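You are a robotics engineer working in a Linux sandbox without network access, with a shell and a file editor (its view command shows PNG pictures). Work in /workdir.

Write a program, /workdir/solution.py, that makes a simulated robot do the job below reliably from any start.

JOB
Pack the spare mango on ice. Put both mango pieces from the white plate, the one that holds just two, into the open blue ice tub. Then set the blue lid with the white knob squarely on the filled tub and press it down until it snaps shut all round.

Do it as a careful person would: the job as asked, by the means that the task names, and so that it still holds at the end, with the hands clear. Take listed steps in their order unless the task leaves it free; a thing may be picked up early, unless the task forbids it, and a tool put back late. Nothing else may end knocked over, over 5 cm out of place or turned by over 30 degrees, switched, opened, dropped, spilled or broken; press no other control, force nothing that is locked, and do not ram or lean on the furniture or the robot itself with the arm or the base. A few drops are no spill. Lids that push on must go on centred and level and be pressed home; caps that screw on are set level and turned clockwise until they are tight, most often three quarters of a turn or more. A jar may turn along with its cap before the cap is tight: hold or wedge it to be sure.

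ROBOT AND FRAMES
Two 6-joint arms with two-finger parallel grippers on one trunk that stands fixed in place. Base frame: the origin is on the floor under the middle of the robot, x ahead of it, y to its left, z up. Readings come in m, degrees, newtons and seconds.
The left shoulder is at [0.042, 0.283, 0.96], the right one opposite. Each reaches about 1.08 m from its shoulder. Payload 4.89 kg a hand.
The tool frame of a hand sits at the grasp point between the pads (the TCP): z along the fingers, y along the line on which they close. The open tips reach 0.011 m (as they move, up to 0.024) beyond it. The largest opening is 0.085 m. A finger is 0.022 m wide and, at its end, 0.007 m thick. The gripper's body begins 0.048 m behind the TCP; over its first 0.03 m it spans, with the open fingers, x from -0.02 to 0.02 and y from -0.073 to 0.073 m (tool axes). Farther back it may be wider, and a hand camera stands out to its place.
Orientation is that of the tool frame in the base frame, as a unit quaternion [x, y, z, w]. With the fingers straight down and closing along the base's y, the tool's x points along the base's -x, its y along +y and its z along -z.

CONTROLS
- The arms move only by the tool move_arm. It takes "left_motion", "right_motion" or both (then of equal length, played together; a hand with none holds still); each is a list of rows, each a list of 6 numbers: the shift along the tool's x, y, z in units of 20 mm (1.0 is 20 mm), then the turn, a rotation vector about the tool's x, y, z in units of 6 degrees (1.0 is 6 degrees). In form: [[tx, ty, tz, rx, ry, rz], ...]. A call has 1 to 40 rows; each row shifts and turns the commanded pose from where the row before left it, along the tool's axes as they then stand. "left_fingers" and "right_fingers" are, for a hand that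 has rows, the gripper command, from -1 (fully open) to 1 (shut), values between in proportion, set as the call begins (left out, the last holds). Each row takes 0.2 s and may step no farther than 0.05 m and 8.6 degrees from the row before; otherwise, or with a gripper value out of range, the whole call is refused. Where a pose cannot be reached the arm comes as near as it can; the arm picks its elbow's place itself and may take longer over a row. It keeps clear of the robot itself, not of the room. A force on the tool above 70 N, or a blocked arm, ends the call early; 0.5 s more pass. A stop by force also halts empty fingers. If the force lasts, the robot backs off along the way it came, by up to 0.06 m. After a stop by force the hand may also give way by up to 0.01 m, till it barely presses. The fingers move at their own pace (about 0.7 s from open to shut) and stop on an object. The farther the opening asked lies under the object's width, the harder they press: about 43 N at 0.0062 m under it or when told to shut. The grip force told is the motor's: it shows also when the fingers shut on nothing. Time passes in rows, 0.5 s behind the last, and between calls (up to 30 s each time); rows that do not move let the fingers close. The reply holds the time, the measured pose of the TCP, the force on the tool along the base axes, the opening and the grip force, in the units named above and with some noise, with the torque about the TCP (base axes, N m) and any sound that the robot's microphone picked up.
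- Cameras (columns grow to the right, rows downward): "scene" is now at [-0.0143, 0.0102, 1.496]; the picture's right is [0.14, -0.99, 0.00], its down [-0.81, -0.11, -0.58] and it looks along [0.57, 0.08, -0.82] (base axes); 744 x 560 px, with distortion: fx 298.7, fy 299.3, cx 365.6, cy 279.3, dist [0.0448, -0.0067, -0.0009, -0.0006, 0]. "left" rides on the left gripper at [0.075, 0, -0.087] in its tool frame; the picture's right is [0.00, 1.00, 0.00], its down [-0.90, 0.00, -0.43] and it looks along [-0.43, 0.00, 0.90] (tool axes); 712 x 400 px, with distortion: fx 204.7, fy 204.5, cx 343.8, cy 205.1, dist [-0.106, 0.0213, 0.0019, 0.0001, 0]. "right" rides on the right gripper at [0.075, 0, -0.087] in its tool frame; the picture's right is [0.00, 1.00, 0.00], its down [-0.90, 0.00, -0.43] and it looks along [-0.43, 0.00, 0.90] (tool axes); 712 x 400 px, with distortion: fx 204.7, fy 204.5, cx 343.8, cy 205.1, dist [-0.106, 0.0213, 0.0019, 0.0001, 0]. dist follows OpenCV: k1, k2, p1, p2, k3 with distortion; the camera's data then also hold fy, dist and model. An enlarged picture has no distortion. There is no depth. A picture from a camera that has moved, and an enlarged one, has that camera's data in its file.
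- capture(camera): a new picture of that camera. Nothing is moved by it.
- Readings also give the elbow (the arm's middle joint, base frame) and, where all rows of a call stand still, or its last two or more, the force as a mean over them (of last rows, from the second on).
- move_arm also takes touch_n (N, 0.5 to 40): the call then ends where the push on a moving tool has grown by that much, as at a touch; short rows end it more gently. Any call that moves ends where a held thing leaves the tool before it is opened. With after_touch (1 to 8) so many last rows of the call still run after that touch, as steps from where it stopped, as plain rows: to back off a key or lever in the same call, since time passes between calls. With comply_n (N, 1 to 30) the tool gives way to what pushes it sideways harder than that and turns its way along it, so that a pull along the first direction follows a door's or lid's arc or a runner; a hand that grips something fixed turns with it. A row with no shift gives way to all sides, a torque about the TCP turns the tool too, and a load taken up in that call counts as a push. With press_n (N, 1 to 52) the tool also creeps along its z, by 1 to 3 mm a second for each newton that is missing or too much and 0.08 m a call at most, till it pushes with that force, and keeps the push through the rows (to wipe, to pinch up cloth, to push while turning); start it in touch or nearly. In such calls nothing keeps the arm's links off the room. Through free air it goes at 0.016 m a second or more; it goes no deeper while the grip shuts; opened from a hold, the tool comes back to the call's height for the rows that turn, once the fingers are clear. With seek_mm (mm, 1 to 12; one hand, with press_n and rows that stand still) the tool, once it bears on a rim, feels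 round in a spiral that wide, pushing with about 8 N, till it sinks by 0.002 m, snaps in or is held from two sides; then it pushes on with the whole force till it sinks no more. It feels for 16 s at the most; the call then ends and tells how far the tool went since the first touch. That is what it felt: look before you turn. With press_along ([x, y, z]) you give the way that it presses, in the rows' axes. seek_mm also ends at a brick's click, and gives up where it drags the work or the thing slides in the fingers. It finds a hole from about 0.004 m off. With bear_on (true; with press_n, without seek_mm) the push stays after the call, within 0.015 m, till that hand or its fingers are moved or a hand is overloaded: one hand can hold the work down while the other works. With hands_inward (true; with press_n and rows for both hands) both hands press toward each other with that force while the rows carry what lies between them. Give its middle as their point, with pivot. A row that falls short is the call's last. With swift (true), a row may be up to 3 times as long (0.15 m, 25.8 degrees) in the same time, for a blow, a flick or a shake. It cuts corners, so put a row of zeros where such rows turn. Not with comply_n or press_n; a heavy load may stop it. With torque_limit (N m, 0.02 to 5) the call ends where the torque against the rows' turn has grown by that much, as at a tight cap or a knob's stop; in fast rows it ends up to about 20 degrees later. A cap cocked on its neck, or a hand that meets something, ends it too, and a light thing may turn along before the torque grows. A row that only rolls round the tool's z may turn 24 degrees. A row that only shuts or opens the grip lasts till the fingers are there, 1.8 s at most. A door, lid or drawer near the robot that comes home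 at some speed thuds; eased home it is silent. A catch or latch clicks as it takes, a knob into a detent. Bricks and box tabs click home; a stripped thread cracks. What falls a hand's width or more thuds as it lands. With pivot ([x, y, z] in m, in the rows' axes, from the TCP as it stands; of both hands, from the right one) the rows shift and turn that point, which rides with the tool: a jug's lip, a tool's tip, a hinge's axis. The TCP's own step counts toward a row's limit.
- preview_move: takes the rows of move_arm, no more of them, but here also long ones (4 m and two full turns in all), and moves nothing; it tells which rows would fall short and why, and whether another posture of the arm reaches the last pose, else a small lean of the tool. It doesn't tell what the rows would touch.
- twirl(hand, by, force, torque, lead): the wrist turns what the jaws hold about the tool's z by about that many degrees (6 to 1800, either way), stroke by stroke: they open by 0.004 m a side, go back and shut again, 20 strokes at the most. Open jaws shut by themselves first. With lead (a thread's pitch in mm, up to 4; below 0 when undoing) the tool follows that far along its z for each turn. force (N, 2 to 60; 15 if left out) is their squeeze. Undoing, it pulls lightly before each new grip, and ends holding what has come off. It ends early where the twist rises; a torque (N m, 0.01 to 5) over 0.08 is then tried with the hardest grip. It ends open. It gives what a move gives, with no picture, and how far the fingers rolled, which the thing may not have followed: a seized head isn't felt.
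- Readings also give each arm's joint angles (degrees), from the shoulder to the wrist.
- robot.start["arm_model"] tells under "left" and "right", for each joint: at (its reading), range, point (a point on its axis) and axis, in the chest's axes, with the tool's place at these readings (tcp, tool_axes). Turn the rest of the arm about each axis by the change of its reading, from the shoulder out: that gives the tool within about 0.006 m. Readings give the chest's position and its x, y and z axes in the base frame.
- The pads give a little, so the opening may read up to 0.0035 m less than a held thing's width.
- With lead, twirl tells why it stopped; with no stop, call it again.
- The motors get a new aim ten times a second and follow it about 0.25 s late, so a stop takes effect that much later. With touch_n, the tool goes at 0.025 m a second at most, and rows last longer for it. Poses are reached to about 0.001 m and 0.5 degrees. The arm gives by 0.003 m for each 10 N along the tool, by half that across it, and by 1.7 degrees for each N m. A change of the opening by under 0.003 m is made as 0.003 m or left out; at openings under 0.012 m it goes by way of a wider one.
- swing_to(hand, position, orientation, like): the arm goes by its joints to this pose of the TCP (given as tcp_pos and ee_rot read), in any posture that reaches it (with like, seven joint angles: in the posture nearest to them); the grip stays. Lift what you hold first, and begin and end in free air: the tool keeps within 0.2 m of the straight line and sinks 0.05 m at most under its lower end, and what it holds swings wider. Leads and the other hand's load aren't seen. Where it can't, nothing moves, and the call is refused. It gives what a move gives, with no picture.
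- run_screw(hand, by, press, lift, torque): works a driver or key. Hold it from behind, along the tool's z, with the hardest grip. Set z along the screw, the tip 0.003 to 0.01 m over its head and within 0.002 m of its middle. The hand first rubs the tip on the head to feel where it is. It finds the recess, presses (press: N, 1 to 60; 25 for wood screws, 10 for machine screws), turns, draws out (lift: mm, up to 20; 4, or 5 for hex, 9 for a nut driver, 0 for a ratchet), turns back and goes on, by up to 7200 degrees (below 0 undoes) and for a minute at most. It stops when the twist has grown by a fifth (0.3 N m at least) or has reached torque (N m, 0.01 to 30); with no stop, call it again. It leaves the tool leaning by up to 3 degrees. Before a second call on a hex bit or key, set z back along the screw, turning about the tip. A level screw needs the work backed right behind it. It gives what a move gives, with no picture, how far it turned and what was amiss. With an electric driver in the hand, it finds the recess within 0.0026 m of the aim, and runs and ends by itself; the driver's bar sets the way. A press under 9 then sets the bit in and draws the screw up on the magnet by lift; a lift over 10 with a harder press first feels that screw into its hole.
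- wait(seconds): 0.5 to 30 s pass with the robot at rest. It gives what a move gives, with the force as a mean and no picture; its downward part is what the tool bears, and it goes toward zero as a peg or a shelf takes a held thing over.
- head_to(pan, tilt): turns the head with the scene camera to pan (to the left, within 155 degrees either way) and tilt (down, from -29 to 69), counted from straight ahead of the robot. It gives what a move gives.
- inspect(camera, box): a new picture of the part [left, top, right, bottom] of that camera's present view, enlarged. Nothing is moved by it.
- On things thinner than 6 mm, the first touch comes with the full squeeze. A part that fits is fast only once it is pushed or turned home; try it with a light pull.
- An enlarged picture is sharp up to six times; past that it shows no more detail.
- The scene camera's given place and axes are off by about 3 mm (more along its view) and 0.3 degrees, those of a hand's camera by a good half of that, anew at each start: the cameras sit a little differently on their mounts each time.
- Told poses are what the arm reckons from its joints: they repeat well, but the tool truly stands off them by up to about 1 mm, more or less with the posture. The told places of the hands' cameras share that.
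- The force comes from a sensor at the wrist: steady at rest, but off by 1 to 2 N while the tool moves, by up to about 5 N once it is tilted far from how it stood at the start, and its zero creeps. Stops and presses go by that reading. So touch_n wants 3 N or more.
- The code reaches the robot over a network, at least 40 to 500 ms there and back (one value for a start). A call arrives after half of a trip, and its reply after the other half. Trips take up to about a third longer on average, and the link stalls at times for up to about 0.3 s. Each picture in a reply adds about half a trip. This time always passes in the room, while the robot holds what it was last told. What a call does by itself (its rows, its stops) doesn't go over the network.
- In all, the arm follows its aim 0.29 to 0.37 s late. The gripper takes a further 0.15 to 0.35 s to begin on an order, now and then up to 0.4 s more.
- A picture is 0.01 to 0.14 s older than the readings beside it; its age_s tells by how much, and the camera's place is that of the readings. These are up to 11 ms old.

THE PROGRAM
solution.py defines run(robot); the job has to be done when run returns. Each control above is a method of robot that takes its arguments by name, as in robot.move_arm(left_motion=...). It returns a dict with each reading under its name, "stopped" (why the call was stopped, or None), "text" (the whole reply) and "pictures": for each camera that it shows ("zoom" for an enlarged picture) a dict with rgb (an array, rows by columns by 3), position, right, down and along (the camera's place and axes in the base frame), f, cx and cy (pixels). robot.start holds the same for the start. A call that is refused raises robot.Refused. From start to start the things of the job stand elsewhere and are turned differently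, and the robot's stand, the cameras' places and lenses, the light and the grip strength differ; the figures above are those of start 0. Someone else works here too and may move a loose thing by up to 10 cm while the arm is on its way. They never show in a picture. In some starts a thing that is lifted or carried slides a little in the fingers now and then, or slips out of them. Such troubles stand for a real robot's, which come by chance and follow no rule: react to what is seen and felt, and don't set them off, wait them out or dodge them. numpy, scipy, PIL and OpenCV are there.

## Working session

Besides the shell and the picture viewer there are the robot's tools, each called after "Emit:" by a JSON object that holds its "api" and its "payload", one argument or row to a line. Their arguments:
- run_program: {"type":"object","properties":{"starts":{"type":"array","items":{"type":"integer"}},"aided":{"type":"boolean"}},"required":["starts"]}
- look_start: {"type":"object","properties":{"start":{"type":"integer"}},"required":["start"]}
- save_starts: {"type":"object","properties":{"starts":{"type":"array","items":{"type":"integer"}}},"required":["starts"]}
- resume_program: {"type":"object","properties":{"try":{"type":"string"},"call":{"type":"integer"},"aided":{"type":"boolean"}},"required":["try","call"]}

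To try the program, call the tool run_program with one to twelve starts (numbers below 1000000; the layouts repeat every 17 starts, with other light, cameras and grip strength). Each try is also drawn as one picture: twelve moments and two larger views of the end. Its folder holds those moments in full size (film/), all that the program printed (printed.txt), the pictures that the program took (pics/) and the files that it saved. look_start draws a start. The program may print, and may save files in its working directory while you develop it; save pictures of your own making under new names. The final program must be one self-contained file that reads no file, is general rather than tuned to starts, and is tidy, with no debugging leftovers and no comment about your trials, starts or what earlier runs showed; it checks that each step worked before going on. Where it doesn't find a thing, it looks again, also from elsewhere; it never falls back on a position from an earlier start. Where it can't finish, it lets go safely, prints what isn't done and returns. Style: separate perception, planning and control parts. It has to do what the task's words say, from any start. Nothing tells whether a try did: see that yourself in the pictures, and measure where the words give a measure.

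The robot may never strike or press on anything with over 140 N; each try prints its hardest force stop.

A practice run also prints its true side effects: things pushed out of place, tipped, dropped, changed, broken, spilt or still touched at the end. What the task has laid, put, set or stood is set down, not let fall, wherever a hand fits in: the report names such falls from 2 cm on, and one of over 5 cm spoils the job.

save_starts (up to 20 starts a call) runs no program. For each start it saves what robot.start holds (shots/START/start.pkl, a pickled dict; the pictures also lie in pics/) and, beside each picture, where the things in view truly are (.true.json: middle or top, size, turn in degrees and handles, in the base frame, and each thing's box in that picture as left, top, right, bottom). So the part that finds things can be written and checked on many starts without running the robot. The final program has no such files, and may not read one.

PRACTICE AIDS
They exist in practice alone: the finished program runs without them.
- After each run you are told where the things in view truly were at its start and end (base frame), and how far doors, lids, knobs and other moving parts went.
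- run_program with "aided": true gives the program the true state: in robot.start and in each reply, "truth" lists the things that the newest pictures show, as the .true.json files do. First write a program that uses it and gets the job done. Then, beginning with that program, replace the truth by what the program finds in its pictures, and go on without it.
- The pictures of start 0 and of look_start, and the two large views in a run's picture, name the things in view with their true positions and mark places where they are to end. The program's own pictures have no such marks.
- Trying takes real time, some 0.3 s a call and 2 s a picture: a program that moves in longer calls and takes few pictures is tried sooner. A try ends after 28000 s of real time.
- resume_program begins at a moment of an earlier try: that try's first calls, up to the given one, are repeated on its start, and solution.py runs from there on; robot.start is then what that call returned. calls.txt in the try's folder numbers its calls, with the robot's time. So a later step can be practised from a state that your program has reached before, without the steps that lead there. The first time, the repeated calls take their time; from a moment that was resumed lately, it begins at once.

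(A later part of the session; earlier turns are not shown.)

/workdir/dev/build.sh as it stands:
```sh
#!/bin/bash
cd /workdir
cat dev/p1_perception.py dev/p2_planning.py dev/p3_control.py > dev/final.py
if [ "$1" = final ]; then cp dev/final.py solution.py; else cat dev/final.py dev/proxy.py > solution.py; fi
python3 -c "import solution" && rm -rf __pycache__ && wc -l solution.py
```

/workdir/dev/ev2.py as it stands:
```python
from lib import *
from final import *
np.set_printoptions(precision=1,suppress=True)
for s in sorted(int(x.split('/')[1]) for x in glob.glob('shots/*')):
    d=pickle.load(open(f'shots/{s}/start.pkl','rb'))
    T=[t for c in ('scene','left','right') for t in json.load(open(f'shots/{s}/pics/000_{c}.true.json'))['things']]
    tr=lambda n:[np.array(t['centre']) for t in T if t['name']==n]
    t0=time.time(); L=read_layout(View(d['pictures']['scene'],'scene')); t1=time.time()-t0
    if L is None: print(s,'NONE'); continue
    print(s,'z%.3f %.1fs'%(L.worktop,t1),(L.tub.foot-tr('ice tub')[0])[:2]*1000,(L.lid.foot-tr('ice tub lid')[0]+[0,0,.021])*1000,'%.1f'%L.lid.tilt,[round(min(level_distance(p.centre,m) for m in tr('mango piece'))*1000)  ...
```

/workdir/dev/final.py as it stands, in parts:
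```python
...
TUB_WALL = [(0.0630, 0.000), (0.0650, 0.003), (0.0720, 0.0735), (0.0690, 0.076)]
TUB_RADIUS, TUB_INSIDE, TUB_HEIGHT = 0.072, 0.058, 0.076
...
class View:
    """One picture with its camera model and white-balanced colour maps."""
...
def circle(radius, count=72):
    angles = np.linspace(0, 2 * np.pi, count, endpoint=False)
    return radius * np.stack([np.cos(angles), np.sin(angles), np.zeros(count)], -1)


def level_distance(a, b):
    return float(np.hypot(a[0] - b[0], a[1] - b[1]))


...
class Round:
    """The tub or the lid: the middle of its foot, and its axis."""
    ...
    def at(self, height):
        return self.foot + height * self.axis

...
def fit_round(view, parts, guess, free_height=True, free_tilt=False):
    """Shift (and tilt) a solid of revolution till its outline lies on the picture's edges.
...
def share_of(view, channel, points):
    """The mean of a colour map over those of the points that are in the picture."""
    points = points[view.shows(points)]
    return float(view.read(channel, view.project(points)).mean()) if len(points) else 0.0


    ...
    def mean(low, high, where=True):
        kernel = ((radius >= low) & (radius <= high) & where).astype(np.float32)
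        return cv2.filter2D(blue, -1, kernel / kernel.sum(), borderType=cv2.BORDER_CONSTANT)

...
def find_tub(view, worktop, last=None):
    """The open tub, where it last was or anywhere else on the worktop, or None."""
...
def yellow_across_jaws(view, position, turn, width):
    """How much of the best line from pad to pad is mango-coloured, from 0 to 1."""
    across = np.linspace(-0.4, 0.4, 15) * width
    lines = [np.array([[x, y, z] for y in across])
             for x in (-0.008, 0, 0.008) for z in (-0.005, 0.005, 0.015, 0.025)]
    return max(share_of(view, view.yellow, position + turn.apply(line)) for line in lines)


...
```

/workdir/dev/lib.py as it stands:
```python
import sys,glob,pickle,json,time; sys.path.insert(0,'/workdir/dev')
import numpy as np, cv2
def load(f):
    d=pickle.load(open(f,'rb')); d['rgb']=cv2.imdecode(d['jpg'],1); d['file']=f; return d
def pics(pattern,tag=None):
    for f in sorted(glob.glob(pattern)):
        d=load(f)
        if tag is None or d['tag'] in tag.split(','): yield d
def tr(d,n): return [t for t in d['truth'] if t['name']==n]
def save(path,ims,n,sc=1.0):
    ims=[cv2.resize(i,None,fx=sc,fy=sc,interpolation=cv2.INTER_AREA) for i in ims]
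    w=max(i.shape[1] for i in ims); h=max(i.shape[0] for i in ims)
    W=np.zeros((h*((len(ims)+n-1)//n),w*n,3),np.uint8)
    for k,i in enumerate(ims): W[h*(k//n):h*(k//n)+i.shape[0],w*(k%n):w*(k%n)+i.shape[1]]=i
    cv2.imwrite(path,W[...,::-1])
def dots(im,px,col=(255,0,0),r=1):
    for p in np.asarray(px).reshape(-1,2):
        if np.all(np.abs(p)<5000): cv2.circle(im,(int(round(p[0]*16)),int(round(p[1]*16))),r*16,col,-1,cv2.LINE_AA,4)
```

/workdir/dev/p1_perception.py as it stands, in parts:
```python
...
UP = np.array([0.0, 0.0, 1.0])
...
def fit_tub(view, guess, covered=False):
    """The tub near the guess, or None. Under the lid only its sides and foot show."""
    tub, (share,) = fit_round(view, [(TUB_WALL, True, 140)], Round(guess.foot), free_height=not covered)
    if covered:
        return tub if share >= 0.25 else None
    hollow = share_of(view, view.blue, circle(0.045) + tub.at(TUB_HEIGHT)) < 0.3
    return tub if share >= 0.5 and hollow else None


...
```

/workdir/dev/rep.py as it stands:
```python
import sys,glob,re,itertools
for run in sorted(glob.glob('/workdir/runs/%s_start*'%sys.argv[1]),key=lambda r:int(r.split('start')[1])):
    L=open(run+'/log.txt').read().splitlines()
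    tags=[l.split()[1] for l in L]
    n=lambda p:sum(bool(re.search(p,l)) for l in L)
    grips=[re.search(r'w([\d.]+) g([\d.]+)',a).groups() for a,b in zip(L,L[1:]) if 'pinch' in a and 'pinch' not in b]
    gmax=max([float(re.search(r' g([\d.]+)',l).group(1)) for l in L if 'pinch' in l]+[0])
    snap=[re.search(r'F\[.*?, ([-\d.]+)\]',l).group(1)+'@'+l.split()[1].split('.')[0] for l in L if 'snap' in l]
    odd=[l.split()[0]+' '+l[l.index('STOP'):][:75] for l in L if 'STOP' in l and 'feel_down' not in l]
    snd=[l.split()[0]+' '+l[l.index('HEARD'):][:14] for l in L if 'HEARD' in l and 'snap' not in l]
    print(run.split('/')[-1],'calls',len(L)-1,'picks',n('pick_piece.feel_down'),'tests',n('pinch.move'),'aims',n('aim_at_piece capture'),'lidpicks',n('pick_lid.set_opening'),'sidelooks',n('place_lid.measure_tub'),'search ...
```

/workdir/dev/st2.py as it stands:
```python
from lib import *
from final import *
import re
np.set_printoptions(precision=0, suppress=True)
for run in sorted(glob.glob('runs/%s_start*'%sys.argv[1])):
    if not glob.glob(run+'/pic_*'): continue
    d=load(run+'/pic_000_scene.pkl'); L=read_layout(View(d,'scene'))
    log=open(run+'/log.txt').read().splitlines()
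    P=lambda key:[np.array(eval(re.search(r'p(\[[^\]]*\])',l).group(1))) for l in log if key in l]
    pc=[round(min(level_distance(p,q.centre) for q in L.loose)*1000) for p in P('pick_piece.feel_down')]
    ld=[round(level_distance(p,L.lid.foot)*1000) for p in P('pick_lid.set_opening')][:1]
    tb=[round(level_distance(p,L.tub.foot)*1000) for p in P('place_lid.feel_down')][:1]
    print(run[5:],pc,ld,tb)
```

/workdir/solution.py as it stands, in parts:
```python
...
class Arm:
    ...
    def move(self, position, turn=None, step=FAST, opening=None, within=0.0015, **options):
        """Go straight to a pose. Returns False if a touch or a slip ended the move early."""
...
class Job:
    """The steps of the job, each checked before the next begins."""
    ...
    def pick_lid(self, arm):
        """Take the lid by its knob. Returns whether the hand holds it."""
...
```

Emit:
{"api": "run_program", "payload": {
  "starts": [36,37,38,39,40,41,42,43,44,45,46,47],
  "aided": true
}}

```text
start 36: the program ran to its end; ended at 239 s after 145 calls; force stops 0; side effects: none; picture: runs/020_start36/film.png
truly, at the start (base frame, m): mango piece middle [0.608, 0.101, 0.867], turned -91.0 degrees; ice tub middle [0.631, -0.13, 0.888], turned 174.0 degrees; mango piece middle [0.61, 0.16, 0.867], turned -90.0 degrees; ice tub lid middle [0.61, -0.3, 0.871], turned -90.0 degrees; side plate middle [0.61, 0.13, 0.86], turned -90.0 degrees; drinking glass middle [0.775, -0.2, 0.912], turned -70.0 degrees
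truly, at the end (base frame, m): mango piece middle [0.654, -0.115, 0.891], turned 31.0 degrees; ice tub middle [0.63, -0.131, 0.888], turned 174.0 degrees; mango piece middle [0.601, -0.13, 0.892], turned -17.0 degrees
truly, parts that move: blender speed dial turns from 0 (shut) to 120 (open) degrees: 0 at the start, 0 to 0 on the way, 0 at the end; pulse button slides from 0 (shut) to 3 (open) mm: -0 at the start, -0 to -0 on the way, -0 at the end; left counter cupboard door turns from 0 (shut) to 108 (open) degrees: 0 at the start, 0 to 0 on the way, 0 at the end; right counter cupboard door turns from 0 (shut) to 108 (open) degrees: 0 at the start, 0 to 0 on the way, 0 at the end
FAKE ('move', 'pick_piece.move', 1, (0.03, 0.07), 'aim_at')
Both mango pieces are in the tub and its lid is snapped shut.
calls 145 clock 238.8

start 37: the program ran to its end; ended at 228 s after 130 calls; force stops 0; side effects: none; picture: runs/020_start37/film.png
truly, at the start (base frame, m): mango piece middle [0.608, 0.151, 0.867], turned -91.0 degrees; ice tub middle [0.613, -0.067, 0.888], turned 159.0 degrees; mango piece middle [0.61, 0.21, 0.867], turned -90.0 degrees; ice tub lid middle [0.61, -0.25, 0.871], turned -90.0 degrees; side plate middle [0.61, 0.18, 0.86], turned -90.0 degrees; drinking glass middle [0.79, -0.27, 0.912], turned -50.0 degrees; drinking glass middle [0.775, -0.15, 0.912], turned -70.0 degrees; drinking glass middle [0.8, -0.4, 0.912], turned -30.0 degrees; mango piece middle [0.895, 0.282, 1.126], turned -67.0 degrees; mango piece middle [0.907, 0.31, 1.17], turned -100.0 degrees; drinking glass middle [0.785, -0.03, 0.912], turned -90.0 degrees; spoon middle [0.765, 0.34, 0.859], turned -84.0 degrees; blender speed dial middle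 [0.845, 0.3, 0.936], turned to 0.0 degrees (shut 0.0, open 120.0); mango piece middle [0.918, 0.291, 1.109], turned 113.0 degrees; tea strainer middle [0.785, 0.125, 0.874], turned 78.0 degrees; mango piece middle [0.931, 0.304, 1.156], turned -106.0 degrees
truly, at the end (base frame, m): mango piece middle [0.609, -0.063, 0.891], turned -20.0 degrees; ice tub middle [0.613, -0.067, 0.888], turned 159.0 degrees; mango piece middle [0.63, -0.093, 0.892], turned -65.0 degrees
truly, parts that move: blender speed dial turns from 0 (shut) to 120 (open) degrees: 0 at the start, 0 to 0 on the way, 0 at the end; pulse button slides from 0 (shut) to 3 (open) mm: -0 at the start, -0 to -0 on the way, -0 at the end; left counter cupboard door turns from 0 (shut) to 108 (open) degrees: 0 at the start, 0 to 0 on the way, 0 at the end; right counter cupboard door turns from 0 (shut) to 108 (open) degrees: 0 at the start, 0 to 0 on the way, 0 at the end
FAKE ('move', 'pick_piece.feel_down', 1, (0.0, 0.018), 'pick_piece')
Both mango pieces are in the tub and its lid is snapped shut.
calls 130 clock 227.8

start 38: the program ran to its end; ended at 182 s after 141 calls; force stops 0; side effects: none; picture: runs/020_start38/film.png
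truly, at the start (base frame, m): mango piece middle [0.608, 0.151, 0.867], turned -91.0 degrees; ice tub middle [0.633, -0.024, 0.888], turned -104.0 degrees; mango piece middle [0.61, 0.21, 0.867], turned -90.0 degrees; ice tub lid middle [0.61, -0.25, 0.871], turned -90.0 degrees; drinking glass middle [0.79, -0.27, 0.912], turned -50.0 degrees; drinking glass middle [0.775, -0.15, 0.912], turned -70.0 degrees; drinking glass middle [0.8, -0.4, 0.912], turned -30.0 degrees; side plate middle [0.61, 0.18, 0.86], turned -90.0 degrees; mango piece middle [0.895, 0.282, 1.126], turned -67.0 degrees; mango piece middle [0.907, 0.31, 1.17], turned -100.0 degrees; drinking glass middle [0.785, -0.03, 0.912], turned -90.0 degrees; mango piece middle [0.918, 0.291, 1.109], turned 113.0 degrees; mango piece middle [0.931, 0.304, 1.156], turned -106.0 degrees; clear filler cap middle [0.94, 0.3, 1.243], turned 123.0 degrees; blender lid middle [0.94, 0.3, 1.234], turned 123.0 degrees; mango piece middle [0.936, 0.294, 1.164], turned 124.0 degrees
truly, at the end (base frame, m): mango piece middle [0.655, -0.011, 0.891], turned 35.0 degrees; ice tub middle [0.633, -0.025, 0.888], turned -104.0 degrees; mango piece middle [0.609, -0.03, 0.892], turned 4.0 degrees
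truly, parts that move: blender speed dial turns from 0 (shut) to 120 (open) degrees: 0 at the start, 0 to 0 on the way, 0 at the end; pulse button slides from 0 (shut) to 3 (open) mm: -0 at the start, -0 to -0 on the way, -0 at the end; left counter cupboard door turns from 0 (shut) to 108 (open) degrees: 0 at the start, 0 to 0 on the way, 0 at the end; right counter cupboard door turns from 0 (shut) to 108 (open) degrees: 0 at the start, 0 to 0 on the way, 0 at the end
FAKE ('move', 'hop', 1, (-0.05, 0.05), 'look_into_tub')
Both mango pieces are in the tub and its lid is snapped shut.
calls 141 clock 182.4

start 39: the program ran to its end; ended at 167 s after 130 calls; force stops 0; side effects: none; picture: runs/020_start39/film.png
truly, at the start (base frame, m): mango piece middle [0.558, 0.101, 0.867], turned -91.0 degrees; ice tub middle [0.512, -0.117, 0.888], turned 118.0 degrees; mango piece middle [0.56, 0.16, 0.867], turned -90.0 degrees; ice tub lid middle [0.56, -0.3, 0.871], turned -90.0 degrees; side plate middle [0.56, 0.13, 0.86], turned -90.0 degrees; drinking glass middle [0.74, -0.32, 0.912], turned -50.0 degrees; drinking glass middle [0.725, -0.2, 0.912], turned -70.0 degrees; ice cube middle [0.512, -0.117, 0.87], turned 118.0 degrees; drinking glass middle [0.75, -0.45, 0.912], turned -30.0 degrees; mango piece middle [0.845, 0.232, 1.126], turned -67.0 degrees; tea strainer middle [0.735, 0.075, 0.874], turned 78.0 degrees; drinking glass middle [0.735, -0.08, 0.912], turned -90.0 degrees; mango piece middle [0.857, 0.26, 1.17], turned -100.0 degrees; mango piece middle [0.868, 0.241, 1.109], turned 113.0 degrees; blender speed dial middle [0.795, 0.25, 0.936], turned to 0.0 degrees (shut 0.0, open 120.0); mango piece middle [0.886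, 0.244, 1.164], turned 124.0 degrees
truly, at the end (base frame, m): mango piece middle [0.491, -0.122, 0.891], turned 19.0 degrees; ice tub middle [0.512, -0.117, 0.888], turned 118.0 degrees; mango piece middle [0.532, -0.102, 0.891], turned 32.0 degrees; ice tub lid middle [0.512, -0.117, 0.943], turned -90.0 degrees; ice cube middle [0.507, -0.155, 0.87], turned -98.0 degrees; drinking glass middle [0.75, -0.45, 0.912], turned -30.0 degrees
truly, parts that move: blender speed dial turns from 0 (shut) to 120 (open) degrees: 0 at the start, 0 to 0 on the way, 0 at the end; pulse button slides from 0 (shut) to 3 (open) mm: -0 at the start, -0 to -0 on the way, -0 at the end; left counter cupboard door turns from 0 (shut) to 108 (open) degrees: 0 at the start, 0 to 0 on the way, 0 at the end; right counter cupboard door turns from 0 (shut) to 108 (open) degrees: 0 at the start, 0 to 0 on the way, 0 at the end
FAKE ('move', 'hop', 2, (0.02, -0.015), 'look_into_tub')
Both mango pieces are in the tub and its lid is snapped shut.
calls 130 clock 166.8

start 40: the program ran to its end; ended at 204 s after 140 calls; force stops 0; side effects: none; picture: runs/020_start40/film.png
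truly, at the start (base frame, m): mango piece middle [0.608, 0.202, 0.867], turned -91.0 degrees; ice tub middle [0.6, 0.033, 0.888], turned 94.0 degrees; mango piece middle [0.61, 0.26, 0.867], turned -90.0 degrees; ice tub lid middle [0.61, -0.2, 0.871], turned -90.0 degrees; drinking glass middle [0.775, -0.1, 0.912], turned -70.0 degrees; side plate middle [0.61, 0.23, 0.86], turned -90.0 degrees; drinking glass middle [0.79, -0.22, 0.912], turned -50.0 degrees; mango piece middle [0.895, 0.333, 1.126], turned -67.0 degrees; drinking glass middle [0.785, 0.02, 0.912], turned -90.0 degrees; mango piece middle [0.907, 0.36, 1.17], turned -100.0 degrees; mango piece middle [0.918, 0.341, 1.109], turned 113.0 degrees; clear filler cap middle [0.94, 0.35, 1.243], turned 123.0 degrees; blender lid middle [0.94, 0.35, 1.234], turned 123.0 degrees; blender speed dial middle [0.845, 0.35, 0.936], turned to 0.0 degrees (shut 0.0, open 120.0); mango piece middle [0.947, 0.332, 1.14], turned -165.0 degrees; drinking glass middle [0.8, -0.35, 0.912], turned -30.0 degrees
truly, at the end (base frame, m): mango piece middle [0.578, 0.034, 0.891], turned 3.0 degrees; ice tub middle [0.599, 0.033, 0.888], turned 94.0 degrees; mango piece middle [0.613, 0.011, 0.892], turned -61.0 degrees; side plate middle [0.61, 0.23, 0.86], turned -90.0 degrees
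truly, parts that move: blender speed dial turns from 0 (shut) to 120 (open) degrees: 0 at the start, 0 to 0 on the way, 0 at the end; pulse button slides from 0 (shut) to 3 (open) mm: -0 at the start, -0 to -0 on the way, -0 at the end; left counter cupboard door turns from 0 (shut) to 108 (open) degrees: 0 at the start, 0 to 0 on the way, 0 at the end; right counter cupboard door turns from 0 (shut) to 108 (open) degrees: 0 at the start, 0 to 0 on the way, 0 at the end
FAKE ('move', 'pick_lid.reach_knob', 1, (0.04, -0.08), 'look_at_lid')
Both mango pieces are in the tub and its lid is snapped shut.
calls 140 clock 204.2

start 41: the program ran to its end; ended at 181 s after 134 calls; force stops 0; side effects: none; picture: runs/020_start41/film.png
truly, at the start (base frame, m): mango piece middle [0.608, 0.151, 0.867], turned -91.0 degrees; ice tub middle [0.577, -0.043, 0.888], turned 129.0 degrees; mango piece middle [0.61, 0.21, 0.867], turned -90.0 degrees; ice tub lid middle [0.61, -0.25, 0.871], turned -90.0 degrees; drinking glass middle [0.775, -0.15, 0.912], turned -70.0 degrees; drinking glass middle [0.79, -0.27, 0.912], turned -50.0 degrees; side plate middle [0.61, 0.18, 0.86], turned -90.0 degrees; drinking glass middle [0.785, -0.03, 0.912], turned -90.0 degrees; drinking glass middle [0.8, -0.4, 0.912], turned -30.0 degrees; mango piece middle [0.895, 0.282, 1.126], turned -67.0 degrees; mango piece middle [0.907, 0.31, 1.17], turned -100.0 degrees; mango piece middle [0.918, 0.291, 1.109], turned 113.0 degrees; tea strainer middle [0.785, 0.125, 0.874], turned 78.0 degrees; mango piece middle [0.931, 0.304, 1.156], turned -106.0 degrees; blender speed dial middle [0.845, 0.3, 0.936], turned to 0.0 degrees (shut 0.0, open 120.0); mango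 piece middle [0.936, 0.294, 1.164], turned 124.0 degrees
truly, at the end (base frame, m): mango piece middle [0.556, -0.054, 0.891], turned 31.0 degrees; ice tub middle [0.576, -0.043, 0.888], turned 129.0 degrees; mango piece middle [0.602, -0.052, 0.892], turned -29.0 degrees
truly, parts that move: blender speed dial turns from 0 (shut) to 120 (open) degrees: 0 at the start, 0 to 0 on the way, 0 at the end; pulse button slides from 0 (shut) to 3 (open) mm: -0 at the start, -0 to -0 on the way, -0 at the end; left counter cupboard door turns from 0 (shut) to 108 (open) degrees: 0 at the start, 0 to 0 on the way, 0 at the end; right counter cupboard door turns from 0 (shut) to 108 (open) degrees: 0 at the start, 0 to 0 on the way, 0 at the end
FAKE ('move', 'carry_lid', 3, (0.03, 0.04), 'place_lid')
Both mango pieces are in the tub and its lid is snapped shut.
calls 134 clock 181.4

start 42: the program ran to its end; ended at 231 s after 138 calls; force stops 0; side effects: none; picture: runs/020_start42/film.png
truly, at the start (base frame, m): mango piece middle [0.608, 0.151, 0.867], turned -91.0 degrees; ice tub middle [0.546, -0.054, 0.888], turned -24.0 degrees; mango piece middle [0.61, 0.21, 0.867], turned -90.0 degrees; ice tub lid middle [0.61, -0.25, 0.871], turned -90.0 degrees; side plate middle [0.61, 0.18, 0.86], turned -90.0 degrees; mango piece middle [0.895, 0.282, 1.126], turned -67.0 degrees; drinking glass middle [0.79, -0.27, 0.912], turned -50.0 degrees; mango piece middle [0.907, 0.31, 1.17], turned -100.0 degrees; drinking glass middle [0.8, -0.4, 0.912], turned -30.0 degrees; mango piece middle [0.918, 0.291, 1.109], turned 113.0 degrees; blender speed dial middle [0.845, 0.3, 0.936], turned to 0.0 degrees (shut 0.0, open 120.0);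 drinking glass middle [0.775, -0.15, 0.912], turned -70.0 degrees; mango piece middle [0.931, 0.304, 1.156], turned -106.0 degrees; mango piece middle [0.936, 0.294, 1.164], turned 124.0 degrees; spoon middle [0.765, 0.34, 0.859], turned -84.0 degrees; blender jar middle [0.927, 0.32, 1.116], turned 123.0 degrees
truly, at the end (base frame, m): mango piece middle [0.524, -0.061, 0.891], turned 23.0 degrees; ice tub middle [0.545, -0.055, 0.888], turned -24.0 degrees; mango piece middle [0.566, -0.037, 0.892], turned 35.0 degrees
truly, parts that move: blender speed dial turns from 0 (shut) to 120 (open) degrees: 0 at the start, 0 to 0 on the way, 0 at the end; pulse button slides from 0 (shut) to 3 (open) mm: -0 at the start, -0 to -0 on the way, -0 at the end; right counter cupboard door turns from 0 (shut) to 108 (open) degrees: 0 at the start, 0 to 0 on the way, 0 at the end
FAKE ('move', 'hop|pick_lid.reach_knob', 3, (-0.06, -0.06), 'look_into_tub')
Both mango pieces are in the tub and its lid is snapped shut.
calls 138 clock 231.1

start 43: the program ran to its end; ended at 216 s after 163 calls; force stops 0; side effects: none; picture: runs/020_start43/film.png
truly, at the start (base frame, m): mango piece middle [0.608, 0.101, 0.867], turned -91.0 degrees; ice tub middle [0.58, -0.121, 0.888], turned -107.0 degrees; mango piece middle [0.61, 0.16, 0.867], turned -90.0 degrees; ice tub lid middle [0.61, -0.3, 0.871], turned -90.0 degrees; drinking glass middle [0.79, -0.32, 0.912], turned -50.0 degrees; drinking glass middle [0.8, -0.45, 0.912], turned -30.0 degrees; mango piece middle [0.895, 0.232, 1.126], turned -67.0 degrees; side plate middle [0.61, 0.13, 0.86], turned -90.0 degrees; mango piece middle [0.907, 0.26, 1.17], turned -100.0 degrees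; drinking glass middle [0.775, -0.2, 0.912], turned -70.0 degrees; mango piece middle [0.918, 0.241, 1.109], turned 113.0 degrees; mango piece middle [0.931, 0.254, 1.156], turned -106.0 degrees; mango piece middle [0.936, 0.244, 1.164], turned 124.0 degrees; blender speed dial middle [0.845, 0.25, 0.936], turned to 0.0 degrees (shut 0.0, open 120.0); clear filler cap middle [0.94, 0.25, 1.243], turned 123.0 degrees; blender lid middle [0.94, 0.25, 1.234], turned 123.0 degrees
truly, at the end (base frame, m): mango piece middle [0.558, -0.122, 0.891], turned 8.0 degrees; ice tub middle [0.58, -0.123, 0.888], turned -107.0 degrees; mango piece middle [0.602, -0.108, 0.892], turned 27.0 degrees; ice tub lid middle [0.58, -0.123, 0.943], turned -90.0 degrees
truly, parts that move: blender speed dial turns from 0 (shut) to 120 (open) degrees: 0 at the start, 0 to 0 on the way, 0 at the end; pulse button slides from 0 (shut) to 3 (open) mm: -0 at the start, -0 to -0 on the way, -0 at the end; left counter cupboard door turns from 0 (shut) to 108 (open) degrees: 0 at the start, 0 to 0 on the way, 0 at the end; right counter cupboard door turns from 0 (shut) to 108 (open) degrees: 0 at the start, 0 to 0 on the way, 0 at the end
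FAKE ('move', 'place_lid.feel_down|touch_knob', 2, (0.0, 0.06), 'look_at_lid|lid_is_on')
Both mango pieces are in the tub and its lid is snapped shut.
calls 163 clock 215.4

start 44: the program ran to its end; ended at 222 s after 136 calls; force stops 0; side effects: none; picture: runs/020_start44/film.png
truly, at the start (base frame, m): mango piece middle [0.608, 0.151, 0.867], turned -91.0 degrees; ice tub middle [0.629, -0.034, 0.888], turned 103.0 degrees; mango piece middle [0.61, 0.21, 0.867], turned -90.0 degrees; ice tub lid middle [0.61, -0.25, 0.871], turned -90.0 degrees; drinking glass middle [0.775, -0.15, 0.912], turned -70.0 degrees; drinking glass middle [0.79, -0.27, 0.912], turned -50.0 degrees; drinking glass middle [0.785, -0.03, 0.912], turned -90.0 degrees; drinking glass middle [0.8, -0.4, 0.912], turned -30.0 degrees; side plate middle [0.61, 0.18, 0.86], turned -90.0 degrees
truly, at the end (base frame, m): mango piece middle [0.606, -0.034, 0.891], turned 7.0 degrees; ice tub middle [0.629, -0.034, 0.888], turned 103.0 degrees; mango piece middle [0.652, -0.022, 0.892], turned 20.0 degrees
truly, parts that move: blender speed dial turns from 0 (shut) to 120 (open) degrees: 0 at the start, 0 to 0 on the way, 0 at the end; pulse button slides from 0 (shut) to 3 (open) mm: -0 at the start, -0 to -0 on the way, -0 at the end; left counter cupboard door turns from 0 (shut) to 108 (open) degrees: 0 at the start, 0 to 0 on the way, 0 at the end; right counter cupboard door turns from 0 (shut) to 108 (open) degrees: 0 at the start, 0 to 0 on the way, 0 at the end
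Both mango pieces are in the tub and its lid is snapped shut.
calls 136 clock 221.4

start 45: the program ran to its end; ended at 209 s after 157 calls; force stops 0; side effects: none; picture: runs/020_start45/film.png
truly, at the start (base frame, m): mango piece middle [0.658, 0.101, 0.867], turned -91.0 degrees; ice tub middle [0.64, -0.061, 0.888], turned 2.0 degrees; mango piece middle [0.66, 0.16, 0.867], turned -90.0 degrees; ice tub lid middle [0.66, -0.3, 0.871], turned -90.0 degrees; side plate middle [0.66, 0.13, 0.86], turned -90.0 degrees; drinking glass middle [0.825, -0.2, 0.912], turned -70.0 degrees
truly, at the end (base frame, m): mango piece middle [0.621, -0.049, 0.891], turned -20.0 degrees; ice tub middle [0.64, -0.061, 0.888], turned 2.0 degrees; mango piece middle [0.666, -0.065, 0.892], turned -18.0 degrees
truly, parts that move: blender speed dial turns from 0 (shut) to 120 (open) degrees: 0 at the start, 0 to 0 on the way, 0 at the end; pulse button slides from 0 (shut) to 3 (open) mm: -0 at the start, -0 to -0 on the way, -0 at the end; left counter cupboard door turns from 0 (shut) to 108 (open) degrees: 0 at the start, 0 to 0 on the way, 0 at the end; right counter cupboard door turns from 0 (shut) to 108 (open) degrees: 0 at the start, 0 to 0 on the way, 0 at the end
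Both mango pieces are in the tub and its lid is snapped shut.
calls 157 clock 208.9

start 46: the program ran to its end; ended at 222 s after 157 calls; force stops 0; side effects: none; picture: runs/020_start46/film.png
truly, at the start (base frame, m): mango piece middle [0.558, 0.101, 0.867], turned -91.0 degrees; ice tub middle [0.532, -0.093, 0.888], turned -112.0 degrees; mango piece middle [0.56, 0.16, 0.867], turned -90.0 degrees; mango piece middle [0.845, 0.232, 1.126], turned -67.0 degrees; mango piece middle [0.857, 0.26, 1.17], turned -100.0 degrees; mango piece middle [0.868, 0.241, 1.109], turned 113.0 degrees; blender speed dial middle [0.795, 0.25, 0.936], turned to 0.0 degrees (shut 0.0, open 120.0); side plate middle [0.56, 0.13, 0.86], turned -90.0 degrees; blender jar middle [0.877, 0.27, 1.116], turned 123.0 degrees; mango piece middle [0.897, 0.231, 1.14], turned -165.0 degrees; spoon middle [0.715, 0.29, 0.859], turned -84.0 degrees; mango piece middle [0.891, 0.272, 1.13], turned -169.0 degrees; blender lid middle [0.89, 0.25, 1.234], turned 123.0 degrees; clear filler cap middle [0.89, 0.25, 1.243], turned 123.0 degrees; pulse button middle [0.803, 0.269, 0.902], slid to -0.0 (shut 0.0, open 0.003); mango piece middle [0.915, 0.255, 1.169], turned -93.0 degrees
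truly, at the end (base frame, m): mango piece middle [0.508, -0.095, 0.891], turned -2.0 degrees; ice tub middle [0.532, -0.092, 0.888], turned -112.0 degrees; mango piece middle [0.554, -0.08, 0.892], turned 23.0 degrees
truly, parts that move: blender speed dial turns from 0 (shut) to 120 (open) degrees: 0 at the start, 0 to 0 on the way, 0 at the end; pulse button slides from 0 (shut) to 3 (open) mm: -0 at the start, -0 to -0 on the way, -0 at the end; left counter cupboard door turns from 0 (shut) to 108 (open) degrees: 0 at the start, 0 to 0 on the way, 0 at the end; right counter cupboard door turns from 0 (shut) to 108 (open) degrees: 0 at the start, 0 to 0 on the way, 0 at the end
FAKE ('drop', 'carry_lid', 3, 0.5)
dropped at [0.5221, -0.1604, 1.0015]
Both mango pieces are in the tub and its lid is snapped shut.
calls 155 clock 222.2

start 47: the program ran to its end; ended at 195 s after 151 calls; force stops 0; side effects: none; picture: runs/020_start47/film.png
truly, at the start (base frame, m): mango piece middle [0.658, 0.101, 0.867], turned -91.0 degrees; ice tub middle [0.594, -0.087, 0.888], turned 18.0 degrees; mango piece middle [0.66, 0.16, 0.867], turned -90.0 degrees; ice tub lid middle [0.66, -0.3, 0.871], turned -90.0 degrees; drinking glass middle [0.84, -0.32, 0.912], turned -50.0 degrees; drinking glass middle [0.825, -0.2, 0.912], turned -70.0 degrees; drinking glass middle [0.85, -0.45, 0.912], turned -30.0 degrees
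truly, at the end (base frame, m): mango piece middle [0.571, -0.081, 0.891], turned -5.0 degrees; ice tub middle [0.593, -0.086, 0.888], turned 18.0 degrees; mango piece middle [0.619, -0.082, 0.892], turned 3.0 degrees
truly, parts that move: blender speed dial turns from 0 (shut) to 120 (open) degrees: 0 at the start, 0 to 0 on the way, 0 at the end; pulse button slides from 0 (shut) to 3 (open) mm: -0 at the start, -0 to -0 on the way, -0 at the end; left counter cupboard door turns from 0 (shut) to 108 (open) degrees: 0 at the start, 0 to 0 on the way, 0 at the end; right counter cupboard door turns from 0 (shut) to 108 (open) degrees: 0 at the start, 0 to 0 on the way, 0 at the end
FAKE ('drop', 'carry_lid', 3, 0.3)
dropped at [0.5787, -0.1916, 1.0008]
Both mango pieces are in the tub and its lid is snapped shut.
calls 149 clock 194.8
```

```bash
cd /workdir && python3 dev/rep.py 020 | cut -c1-260; for s in 37 43; do echo == $s; grep -E 'feel_down|touch_knob|pick_lid.set|press' runs/020_start$s/log.txt | grep -v capture | cut -c1-230; done
```

```text
020_start36 calls 145 picks 2 tests 6 aims 6 lidpicks 1 sidelooks 1 search 0 1.0/0.7 gmax 1.9 ['18.3@press_lid']  
020_start37 calls 130 picks 2 tests 2 aims 4 lidpicks 1 sidelooks 1 search 0 0.8/1.6 gmax 1.6 ['27.6@press_lid']  
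020_start38 calls 141 picks 2 tests 6 aims 4 lidpicks 1 sidelooks 1 search 0 1.2/1.0 gmax 1.2 ['37.7@press_lid']  
020_start39 calls 130 picks 2 tests 2 aims 4 lidpicks 1 sidelooks 1 search 0 0.7/1.3 gmax 1.5 ['27.4@press_lid']  
020_start40 calls 140 picks 2 tests 2 aims 4 lidpicks 1 sidelooks 1 search 0 1.3/1.0 gmax 1.3 ['38.1@press_lid']  
020_start41 calls 134 picks 2 tests 2 aims 4 lidpicks 1 sidelooks 1 search 0 0.6/0.9 gmax 1.5 ['28.4@press_lid']  
020_start42 calls 138 picks 2 tests 4 aims 4 lidpicks 1 sidelooks 1 search 0 1.1/1.8 gmax 1.8 ['26.4@press_lid']  
020_start43 calls 163 picks 2 tests 2 aims 4 lidpicks 1 sidelooks 1 search 2 1.0/0.8 gmax 1.9 ['27.2@press_lid']  
020_start44 calls 136 picks 2 tests 2 aims 4 lidpicks 1 sidelooks 1 search 7 0.7/1.2 gmax 1.6 ['18.5@press_lid']  
020_start45 calls 157 picks 2 tests 6 aims 4 lidpicks 1 sidelooks 1 search 18 2.0/1.1 gmax 2.0 ['28.1@press_lid']  
020_start46 calls 155 picks 2 tests 2 aims 4 lidpicks 2 sidelooks 2 search 0 1.1/1.6 gmax 2.2 ['39.8@press_lid'] ['#106 STOP stopped: the held thing left the tool (fake) [tub [0.532, -0.091, 0.88'] 
020_start47 calls 149 picks 2 tests 2 aims 4 lidpicks 2 sidelooks 2 search 0 1.6/0.9 gmax 2.0 ['28.4@press_lid'] ['#101 STOP stopped: the held thing left the tool (fake) [lid [0.58, -0.223, 0.901'] 
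== 37
#13 pick_piece.feel_down.move l t25.4 p[0.6073, 0.1709, 0.8768] F[1.0, 0.2, 1.1] w49.3 g0.0 STOP stopped in row 21 (left hand): the force on the tool changed by as muc [lid [0.61, -0.25, 0.871] y-90 t0]
#42 place_piece.feel_down.move l t79.6 p[0.5891, -0.0559, 0.905] F[0.6, -0.4, 1.3] w27.9 g0.7 [piece [0.607, -0.063, 0.892] y-20 t17]
#56 pick_piece.feel_down.move l t104.3 p[0.6111, 0.2104, 0.8769] F[0.0, -0.9, 1.7] w47.9 g0.0 STOP stopped in row 21 (left hand): the force on the tool changed by as muc
#79 place_piece.feel_down.move l t149.3 p[0.631, -0.0922, 0.9075] F[1.2, -0.3, 1.9] w27.5 g0.9 [piece [0.63, -0.093, 0.892] y-65 t2]
#80 place_piece.feel_down.move l t150.5 p[0.63, -0.0923, 0.9057] F[1.0, -0.1, 1.8] w27.5 g1.6
#94 pick_lid.set_opening r t177.9 p[0.6119, -0.2501, 0.8918] F[-1.4, 0.1, 3.3] w29.2 g37.4 ask0.00
#107 place_lid.feel_down.move r t195.4 p[0.6152, -0.0671, 0.9655] F[-1.4, 0.8, 1.1] w29.2 g37.9 STOP stopped in row 10 (right hand): the force on the tool changed by as mu [lid [0.613, -0.067, 0.945] y-90 t0]
#115 touch_knob.reach_knob.move r t205.7 p[0.6156, -0.0666, 0.9965] F[-1.1, 0.6, 0.4] w0.0 g28.3 ask0.00
#117 touch_knob.feel_down.move r t208.6 p[0.6159, -0.0665, 0.9898] F[-1.3, 1.0, 1.2] w0.0 g29.1 STOP stopped in row 6 (right hand): the force on the tool changed by as muc
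#118 press_lid.press r t210.2 p[0.6155, -0.0666, 0.9897] F[0.0, 0.9, 7.2] w0.0 g27.9
#119 press_lid.press r t211.9 p[0.6159, -0.0663, 0.9895] F[-2.2, -0.2, 19.5] w0.0 g28.3
#120 press_lid.press r t213.5 p[0.6156, -0.0664, 0.9882] F[-3.7, -0.7, 27.6] w0.0 g27.2 HEARD snap
== 43
#14 pick_piece.feel_down.move l t21.2 p[0.6082, 0.1045, 0.8763] F[0.0, 0.2, 0.2] w49.2 g0.2 STOP stopped in row 19 (left hand): the force on the tool changed by as muc
#61 place_piece.feel_down.move l t82.5 p[0.5546, -0.124, 0.9072] F[-0.5, -0.1, 0.4] w28.4 g0.7 [piece [0.557, -0.123, 0.891] y11 t12]
#62 place_piece.feel_down.move l t83.5 p[0.5545, -0.124, 0.9052] F[-0.7, 0.2, 0.6] w28.4 g0.9
#76 pick_piece.feel_down.move l t103.2 p[0.6112, 0.1598, 0.8766] F[-0.6, -0.3, 0.7] w48.0 g0.2 STOP stopped in row 19 (left hand): the force on the tool changed by as muc
#101 place_piece.feel_down.move l t144.6 p[0.6008, -0.1047, 0.9062] F[-0.6, 0.7, 1.7] w27.6 g1.9 [piece [0.6, -0.106, 0.892] y27 t3]
#115 pick_lid.set_opening r t166.8 p[0.6098, -0.2987, 0.8949] F[0.0, 0.1, 0.6] w29.1 g23.7 ask0.00
#128 place_lid.feel_down.move r t180.0 p[0.5793, -0.1225, 0.9689] F[0.2, 0.2, 1.8] w29.1 g24.1 STOP stopped in row 9 (right hand): the force on the tool changed by as muc [tub [0.58, -0.123, 0.888] y-107 t0] [lid [0.58, -0.122, 0.
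#138 touch_knob.reach_knob.move r t189.2 p[0.5794, -0.0622, 1.0007] F[0.1, -0.1, 0.8] w0.0 g19.8 ask0.00
#148 touch_knob.reach_knob.move r t197.4 p[0.5794, -0.1221, 1.0004] F[0.1, 0.0, 0.8] w0.0 g18.9 ask0.00
#150 touch_knob.feel_down.move r t200.0 p[0.5796, -0.1219, 0.9895] F[-0.2, 0.0, 1.8] w0.0 g18.8 STOP stopped in row 8 (right hand): the force on the tool changed by as muc
#151 press_lid.press r t201.4 p[0.5799, -0.1218, 0.9894] F[-0.6, -0.2, 7.4] w0.0 g14.3
#152 press_lid.press r t202.8 p[0.5801, -0.1216, 0.9891] F[-3.1, -1.9, 20.7] w0.0 g13.8
#153 press_lid.press r t204.2 p[0.5795, -0.122, 0.9882] F[-3.5, -3.8, 27.2] w0.0 g13.9 HEARD snap
```

```bash
cd /workdir && cat > dev/st3.py <<'E'
from lib import *
from final import *
import re
np.set_printoptions(precision=2, suppress=True)
ims=[]
for run in sorted(glob.glob('runs/%s_start*'%sys.argv[1])):
    out=[]
    for f in sorted(glob.glob(f'{run}/pic_*_left.pkl')):
        d=load(f)
        if d['tag'] not in('place_piece','pick_piece'): continue
        v=View(d,'left'); L=d['last']; p=np.array(L['left_tcp_pos']); R=Rotation.from_quat(L['left_ee_rot'])
        if d['tag']=='pick_piece':
            if p[2]<0.9: out.append('j%.2f'%yellow_across_jaws(v,p,R,0.028))
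            continue
        y=yellow_across_jaws(v,p,R,L['left_grip_width'])
        if p[2]<0.962:
            t=find_tub(v,0.85)
            s=t and fit_round(v,[(TUB_WALL,True,140)],t)[1][0]
            h=t and share_of(v,v.blue,circle(0.045)+t.at(TUB_HEIGHT))
            out.append('y%.2f s%.2f h%.2f z%.1f'%(y,s or 0,h or 0,(p[2]-0.953)*1000))
            if len(ims)<6 and run.endswith(('0','3','6')): ims.append(d['rgb'])
        else: out.append('y%.2f'%y)
    print(run[5:],' | '.join(out))
save('/tmp/a.png',ims,3,0.7)
E
python3 dev/st3.py 020
```

```text
020_start36 j1.00 | y1.00 | y1.00 s0.61 h0.00 z1.4 | j1.00 | y1.00 | y1.00 s0.87 h0.00 z0.8
020_start37 j1.00 | y1.00 | y0.94 s0.51 h0.00 z-0.1 | j1.00 | y1.00 | y1.00 s0.81 h0.00 z-0.4
020_start38 j1.00 | y1.00 | y1.00 s0.61 h0.00 z0.3 | y1.00 | y1.00 s0.71 h0.00 z-0.3 | j1.00 | y1.00 | y1.00 s0.91 h0.00 z-0.5
020_start39 j1.00 | y1.00 | y1.00 s0.69 h0.00 z0.2 | j1.00 | y1.00 | y1.00 s0.73 h0.00 z0.9 | y1.00 | y1.00 s0.81 h0.00 z0.2
020_start40 j1.00 | y1.00 | y1.00 s0.66 h0.00 z-0.7 | j1.00 | y1.00 | y1.00 s0.89 h0.00 z1.0
020_start41 j1.00 | y1.00 | y1.00 s0.61 h0.00 z0.9 | j1.00 | y1.00 | y1.00 s0.89 h0.00 z0.6
020_start42 j1.00 | y1.00 | y1.00 s0.73 h0.00 z0.9 | j1.00 | y1.00 | y1.00 s0.90 h0.00 z-1.1
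020_start43 j1.00 | y1.00 | y1.00 s0.00 h0.00 z-0.6 | y1.00 | y1.00 s0.62 h0.00 z-1.2 | y1.00 | y1.00 s0.00 h0.00 z-0.5 | y1.00 | y1.00 s0.63 h0.00 z-0.1 | y1.00 | y1.00 s0.53 h0.00 z-1.0 | j1.00 | y1.00 | y1.00 s0.90 h0.00 z-1.6
020_start44 j1.00 | y1.00 | y1.00 s0.59 h0.00 z0.0 | j1.00 | y1.00 | y1.00 s0.85 h0.00 z-1.6
020_start45 j1.00 | y1.00 | y1.00 s0.73 h0.00 z0.0 | j1.00 | y1.00 | y1.00 s0.90 h0.00 z0.4
020_start46 j1.00 | y1.00 | y1.00 s0.56 h0.00 z1.5 | j1.00 | y1.00 | y1.00 s0.88 h0.00 z0.5
020_start47 j1.00 | y1.00 | y1.00 s0.73 h0.00 z0.1 | j1.00 | y1.00 | y1.00 s0.89 h0.00 z0.0
```

View /tmp/a.png

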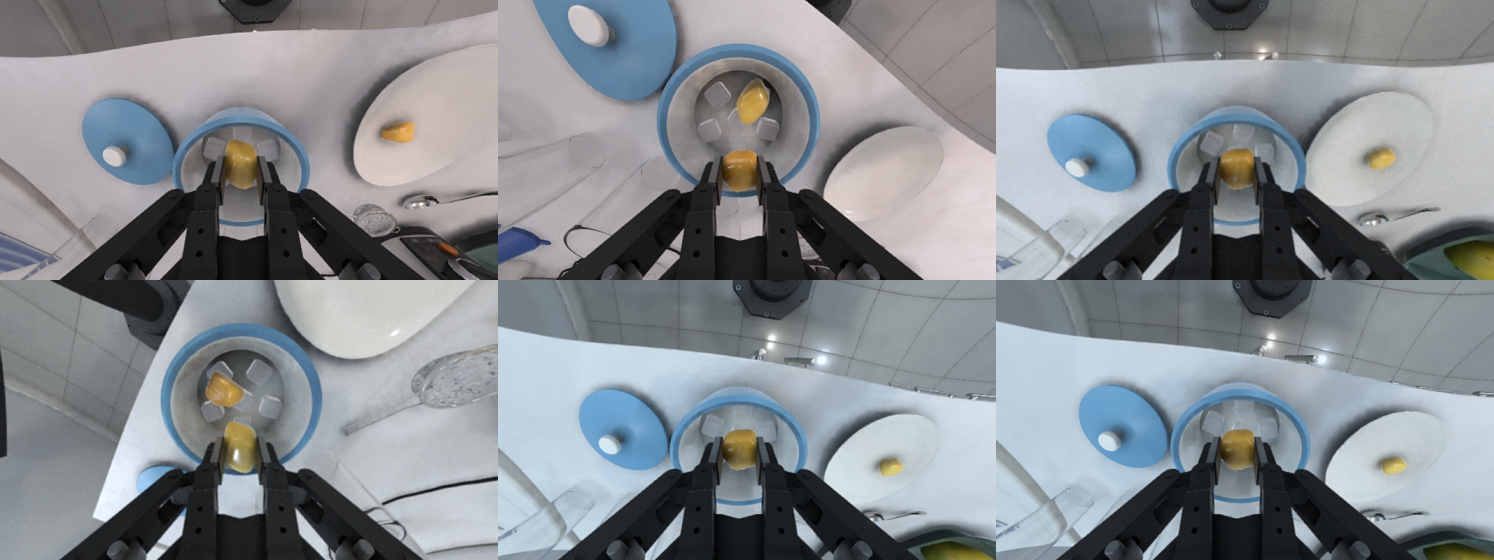

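```bash
cd /workdir && cat > dev/st4.py <<'E'
from lib import *
from final import *
np.set_printoptions(precision=1, suppress=True)
rng=np.random.default_rng(0); good=[]; bad=[]; errs=[]
for run in sorted(glob.glob('runs/020_start*')):
    ref=None
    for f in sorted(glob.glob(f'{run}/pic_*.pkl')):
        d=load(f)
        t=tr(d,'ice tub')
        if t: true=np.array(t[0]['centre'])-[0,0,0.038]
        if d['tag']=='look_into_tub.measure_tub':
            r=find_tub(View(d,'left'),0.85)
            if r and level_distance(r.foot,true)<0.008: ref=r
        if d['tag']!='place_piece' or d['kind']!='left' or d['last']['left_tcp_pos'][2]>0.962 or ref is None: continue
        v=View(d,'left')
        t,(s,)=fit_round(v,[(TUB_WALL,True,140)],ref); good.append(s); errs.append((t.foot-ref.foot)*1000)
        for k in range(40):
            a=rng.uniform(0,6.3); g=Round(ref.foot+rng.uniform(0.008,0.1)*np.array([np.cos(a),np.sin(a),0]))
            t,(s,)=fit_round(v,[(TUB_WALL,True,140)],g)
            if level_distance(t.foot,ref.foot)>0.005 and abs(t.foot[2]-0.85)<0.04: bad.append((round(s,2),round(level_distance(t.foot,ref.foot)*1000),round(level_distance(t.foot,g.foot)*1000)))
print(np.round(sorted(good),2).tolist()); print(np.abs(errs).max(0), np.mean(errs,0)); print(len(bad),sorted(bad)[::-1][:15])
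E
python3 dev/st4.py
```

```text
[0.49, 0.49, 0.51, 0.53, 0.56, 0.59, 0.6, 0.62, 0.62, 0.63, 0.66, 0.69, 0.73, 0.73, 0.73, 0.74, 0.81, 0.81, 0.85, 0.87, 0.88, 0.89, 0.89, 0.89, 0.9, 0.9, 0.9, 0.91]
[1.2 2.1 1.2] [-0.4 -0.4 -0.7]
628 [(0.29, 6, 36), (0.29, 6, 21), (0.28, 12, 36), (0.28, 6, 21), (0.28, 6, 20), (0.27, 15, 70), (0.27, 12, 71), (0.27, 12, 52), (0.27, 12, 41), (0.27, 5, 46), (0.26, 13, 54), (0.26, 12, 68), (0.26, 10, 40), (0.26, 8, 51), (0.25, 14, 34)]
```

```bash
cd /workdir && sed -i 's/return tub if share >= 0.5 and hollow else None/return tub if share >= 0.4 and hollow else None/' dev/p1_perception.py && dev/build.sh && python3 dev/ev2.py | cut -c1-70 | tail -17 && python3 dev/st2.py '0[12][05-9]' | awk '{print}' | tr '\n' ';' | cut -c1-2500 && cat >> solution.py <<'E'

_withdraw = Job.withdraw
def _pull(self):
    arm = self.arms['right']
    def show(when):
        r = self.robot.capture(camera='right'); r2 = self.robot.capture(camera='scene')
        print(when, sorted({(t['name'], tuple(t['centre']), t['tilt']) for t in r['truth'] + r2['truth'] if t['name'].startswith('ice tub')}))
    show('snapped')
    if self.pick_lid(arm):
        arm.move(arm.position + 0.012 * UP, step=0.002)
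        show('pulled 12 mm')
    _withdraw(self)
Job.withdraw = _pull
E
```

```text
1077 solution.py
0 z0.844 1.2s [3.3 2.2] [  5.    0.4 -11.5] 0.3 [7, 4] []
1 z0.847 1.1s [1.7 7.9] [ 5.2  6.4 -6.5] 0.2 [11, 9] []
2 z0.854 1.0s [-4.8  3.4] [-1.4  2.4 -3.9] 0.6 [7, 7] []
3 z0.853 1.0s [1.9 3. ] [2.8 2.5 0.8] 0.4 [4, 7] []
4 z0.854 1.0s [2.2 4.5] [2.1 3.5 0.5] 0.5 [8, 5] []
5 z0.851 1.0s [0.6 5.1] [ 1.1  4.9 -1.6] 0.5 [9, 7] []
6 z0.858 1.0s [2.2 0.7] [ 6.  -0.3  1.7] 0.7 [5, 2] []
7 z0.848 1.0s [-2.  -0.5] [-3.5 -1.4 -3.3] 0.4 [3, 2] []
8 z0.853 1.1s [ 3.7 -1.5] [ 6.1 -2.9  0.4] 0.1 [2, 3] []
9 z0.845 1.0s [2.5 5.2] [ 2.4  4.7 -7.6] 0.5 [7, 9] []
10 z0.850 0.9s [-5.6  1.5] [-4.6 -0.1 -5.2] 0.7 [7, 6] []
11 z0.858 1.0s [1.  0.3] [ 7.4 -3.7 -1.3] 0.3 [1, 4] []
12 z0.855 1.0s [ 4.9 -1.2] [ 8.1 -3.1 -1. ] 0.2 [4, 4] []
13 z0.850 0.9s [ 7.1 -1.5] [11.1 -3.4 -4.6] 0.1 [7, 6] []
14 z0.853 0.9s [2.6 1.6] [ 4.3  0.2 -1.8] 0.4 [5, 3] []
15 z0.845 0.9s [10.9 -2.2] [13.4 -4.3 -9. ] 0.4 [10, 11] []
16 z0.847 1.0s [-2.7  1.1] [-3.1  0.2 -4.2] 0.5 [5, 4] []Traceback (most recent call last):
  File "/workdir/dev/st2.py", line 8, in <module>
    log=open(run+'/log.txt').read().splitlines()
        ~~~~^^^^^^^^^^^^^^^^
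FileNotFoundError: [Errno 2] No such file or directory: 'runs/010_start1/log.txt'
```

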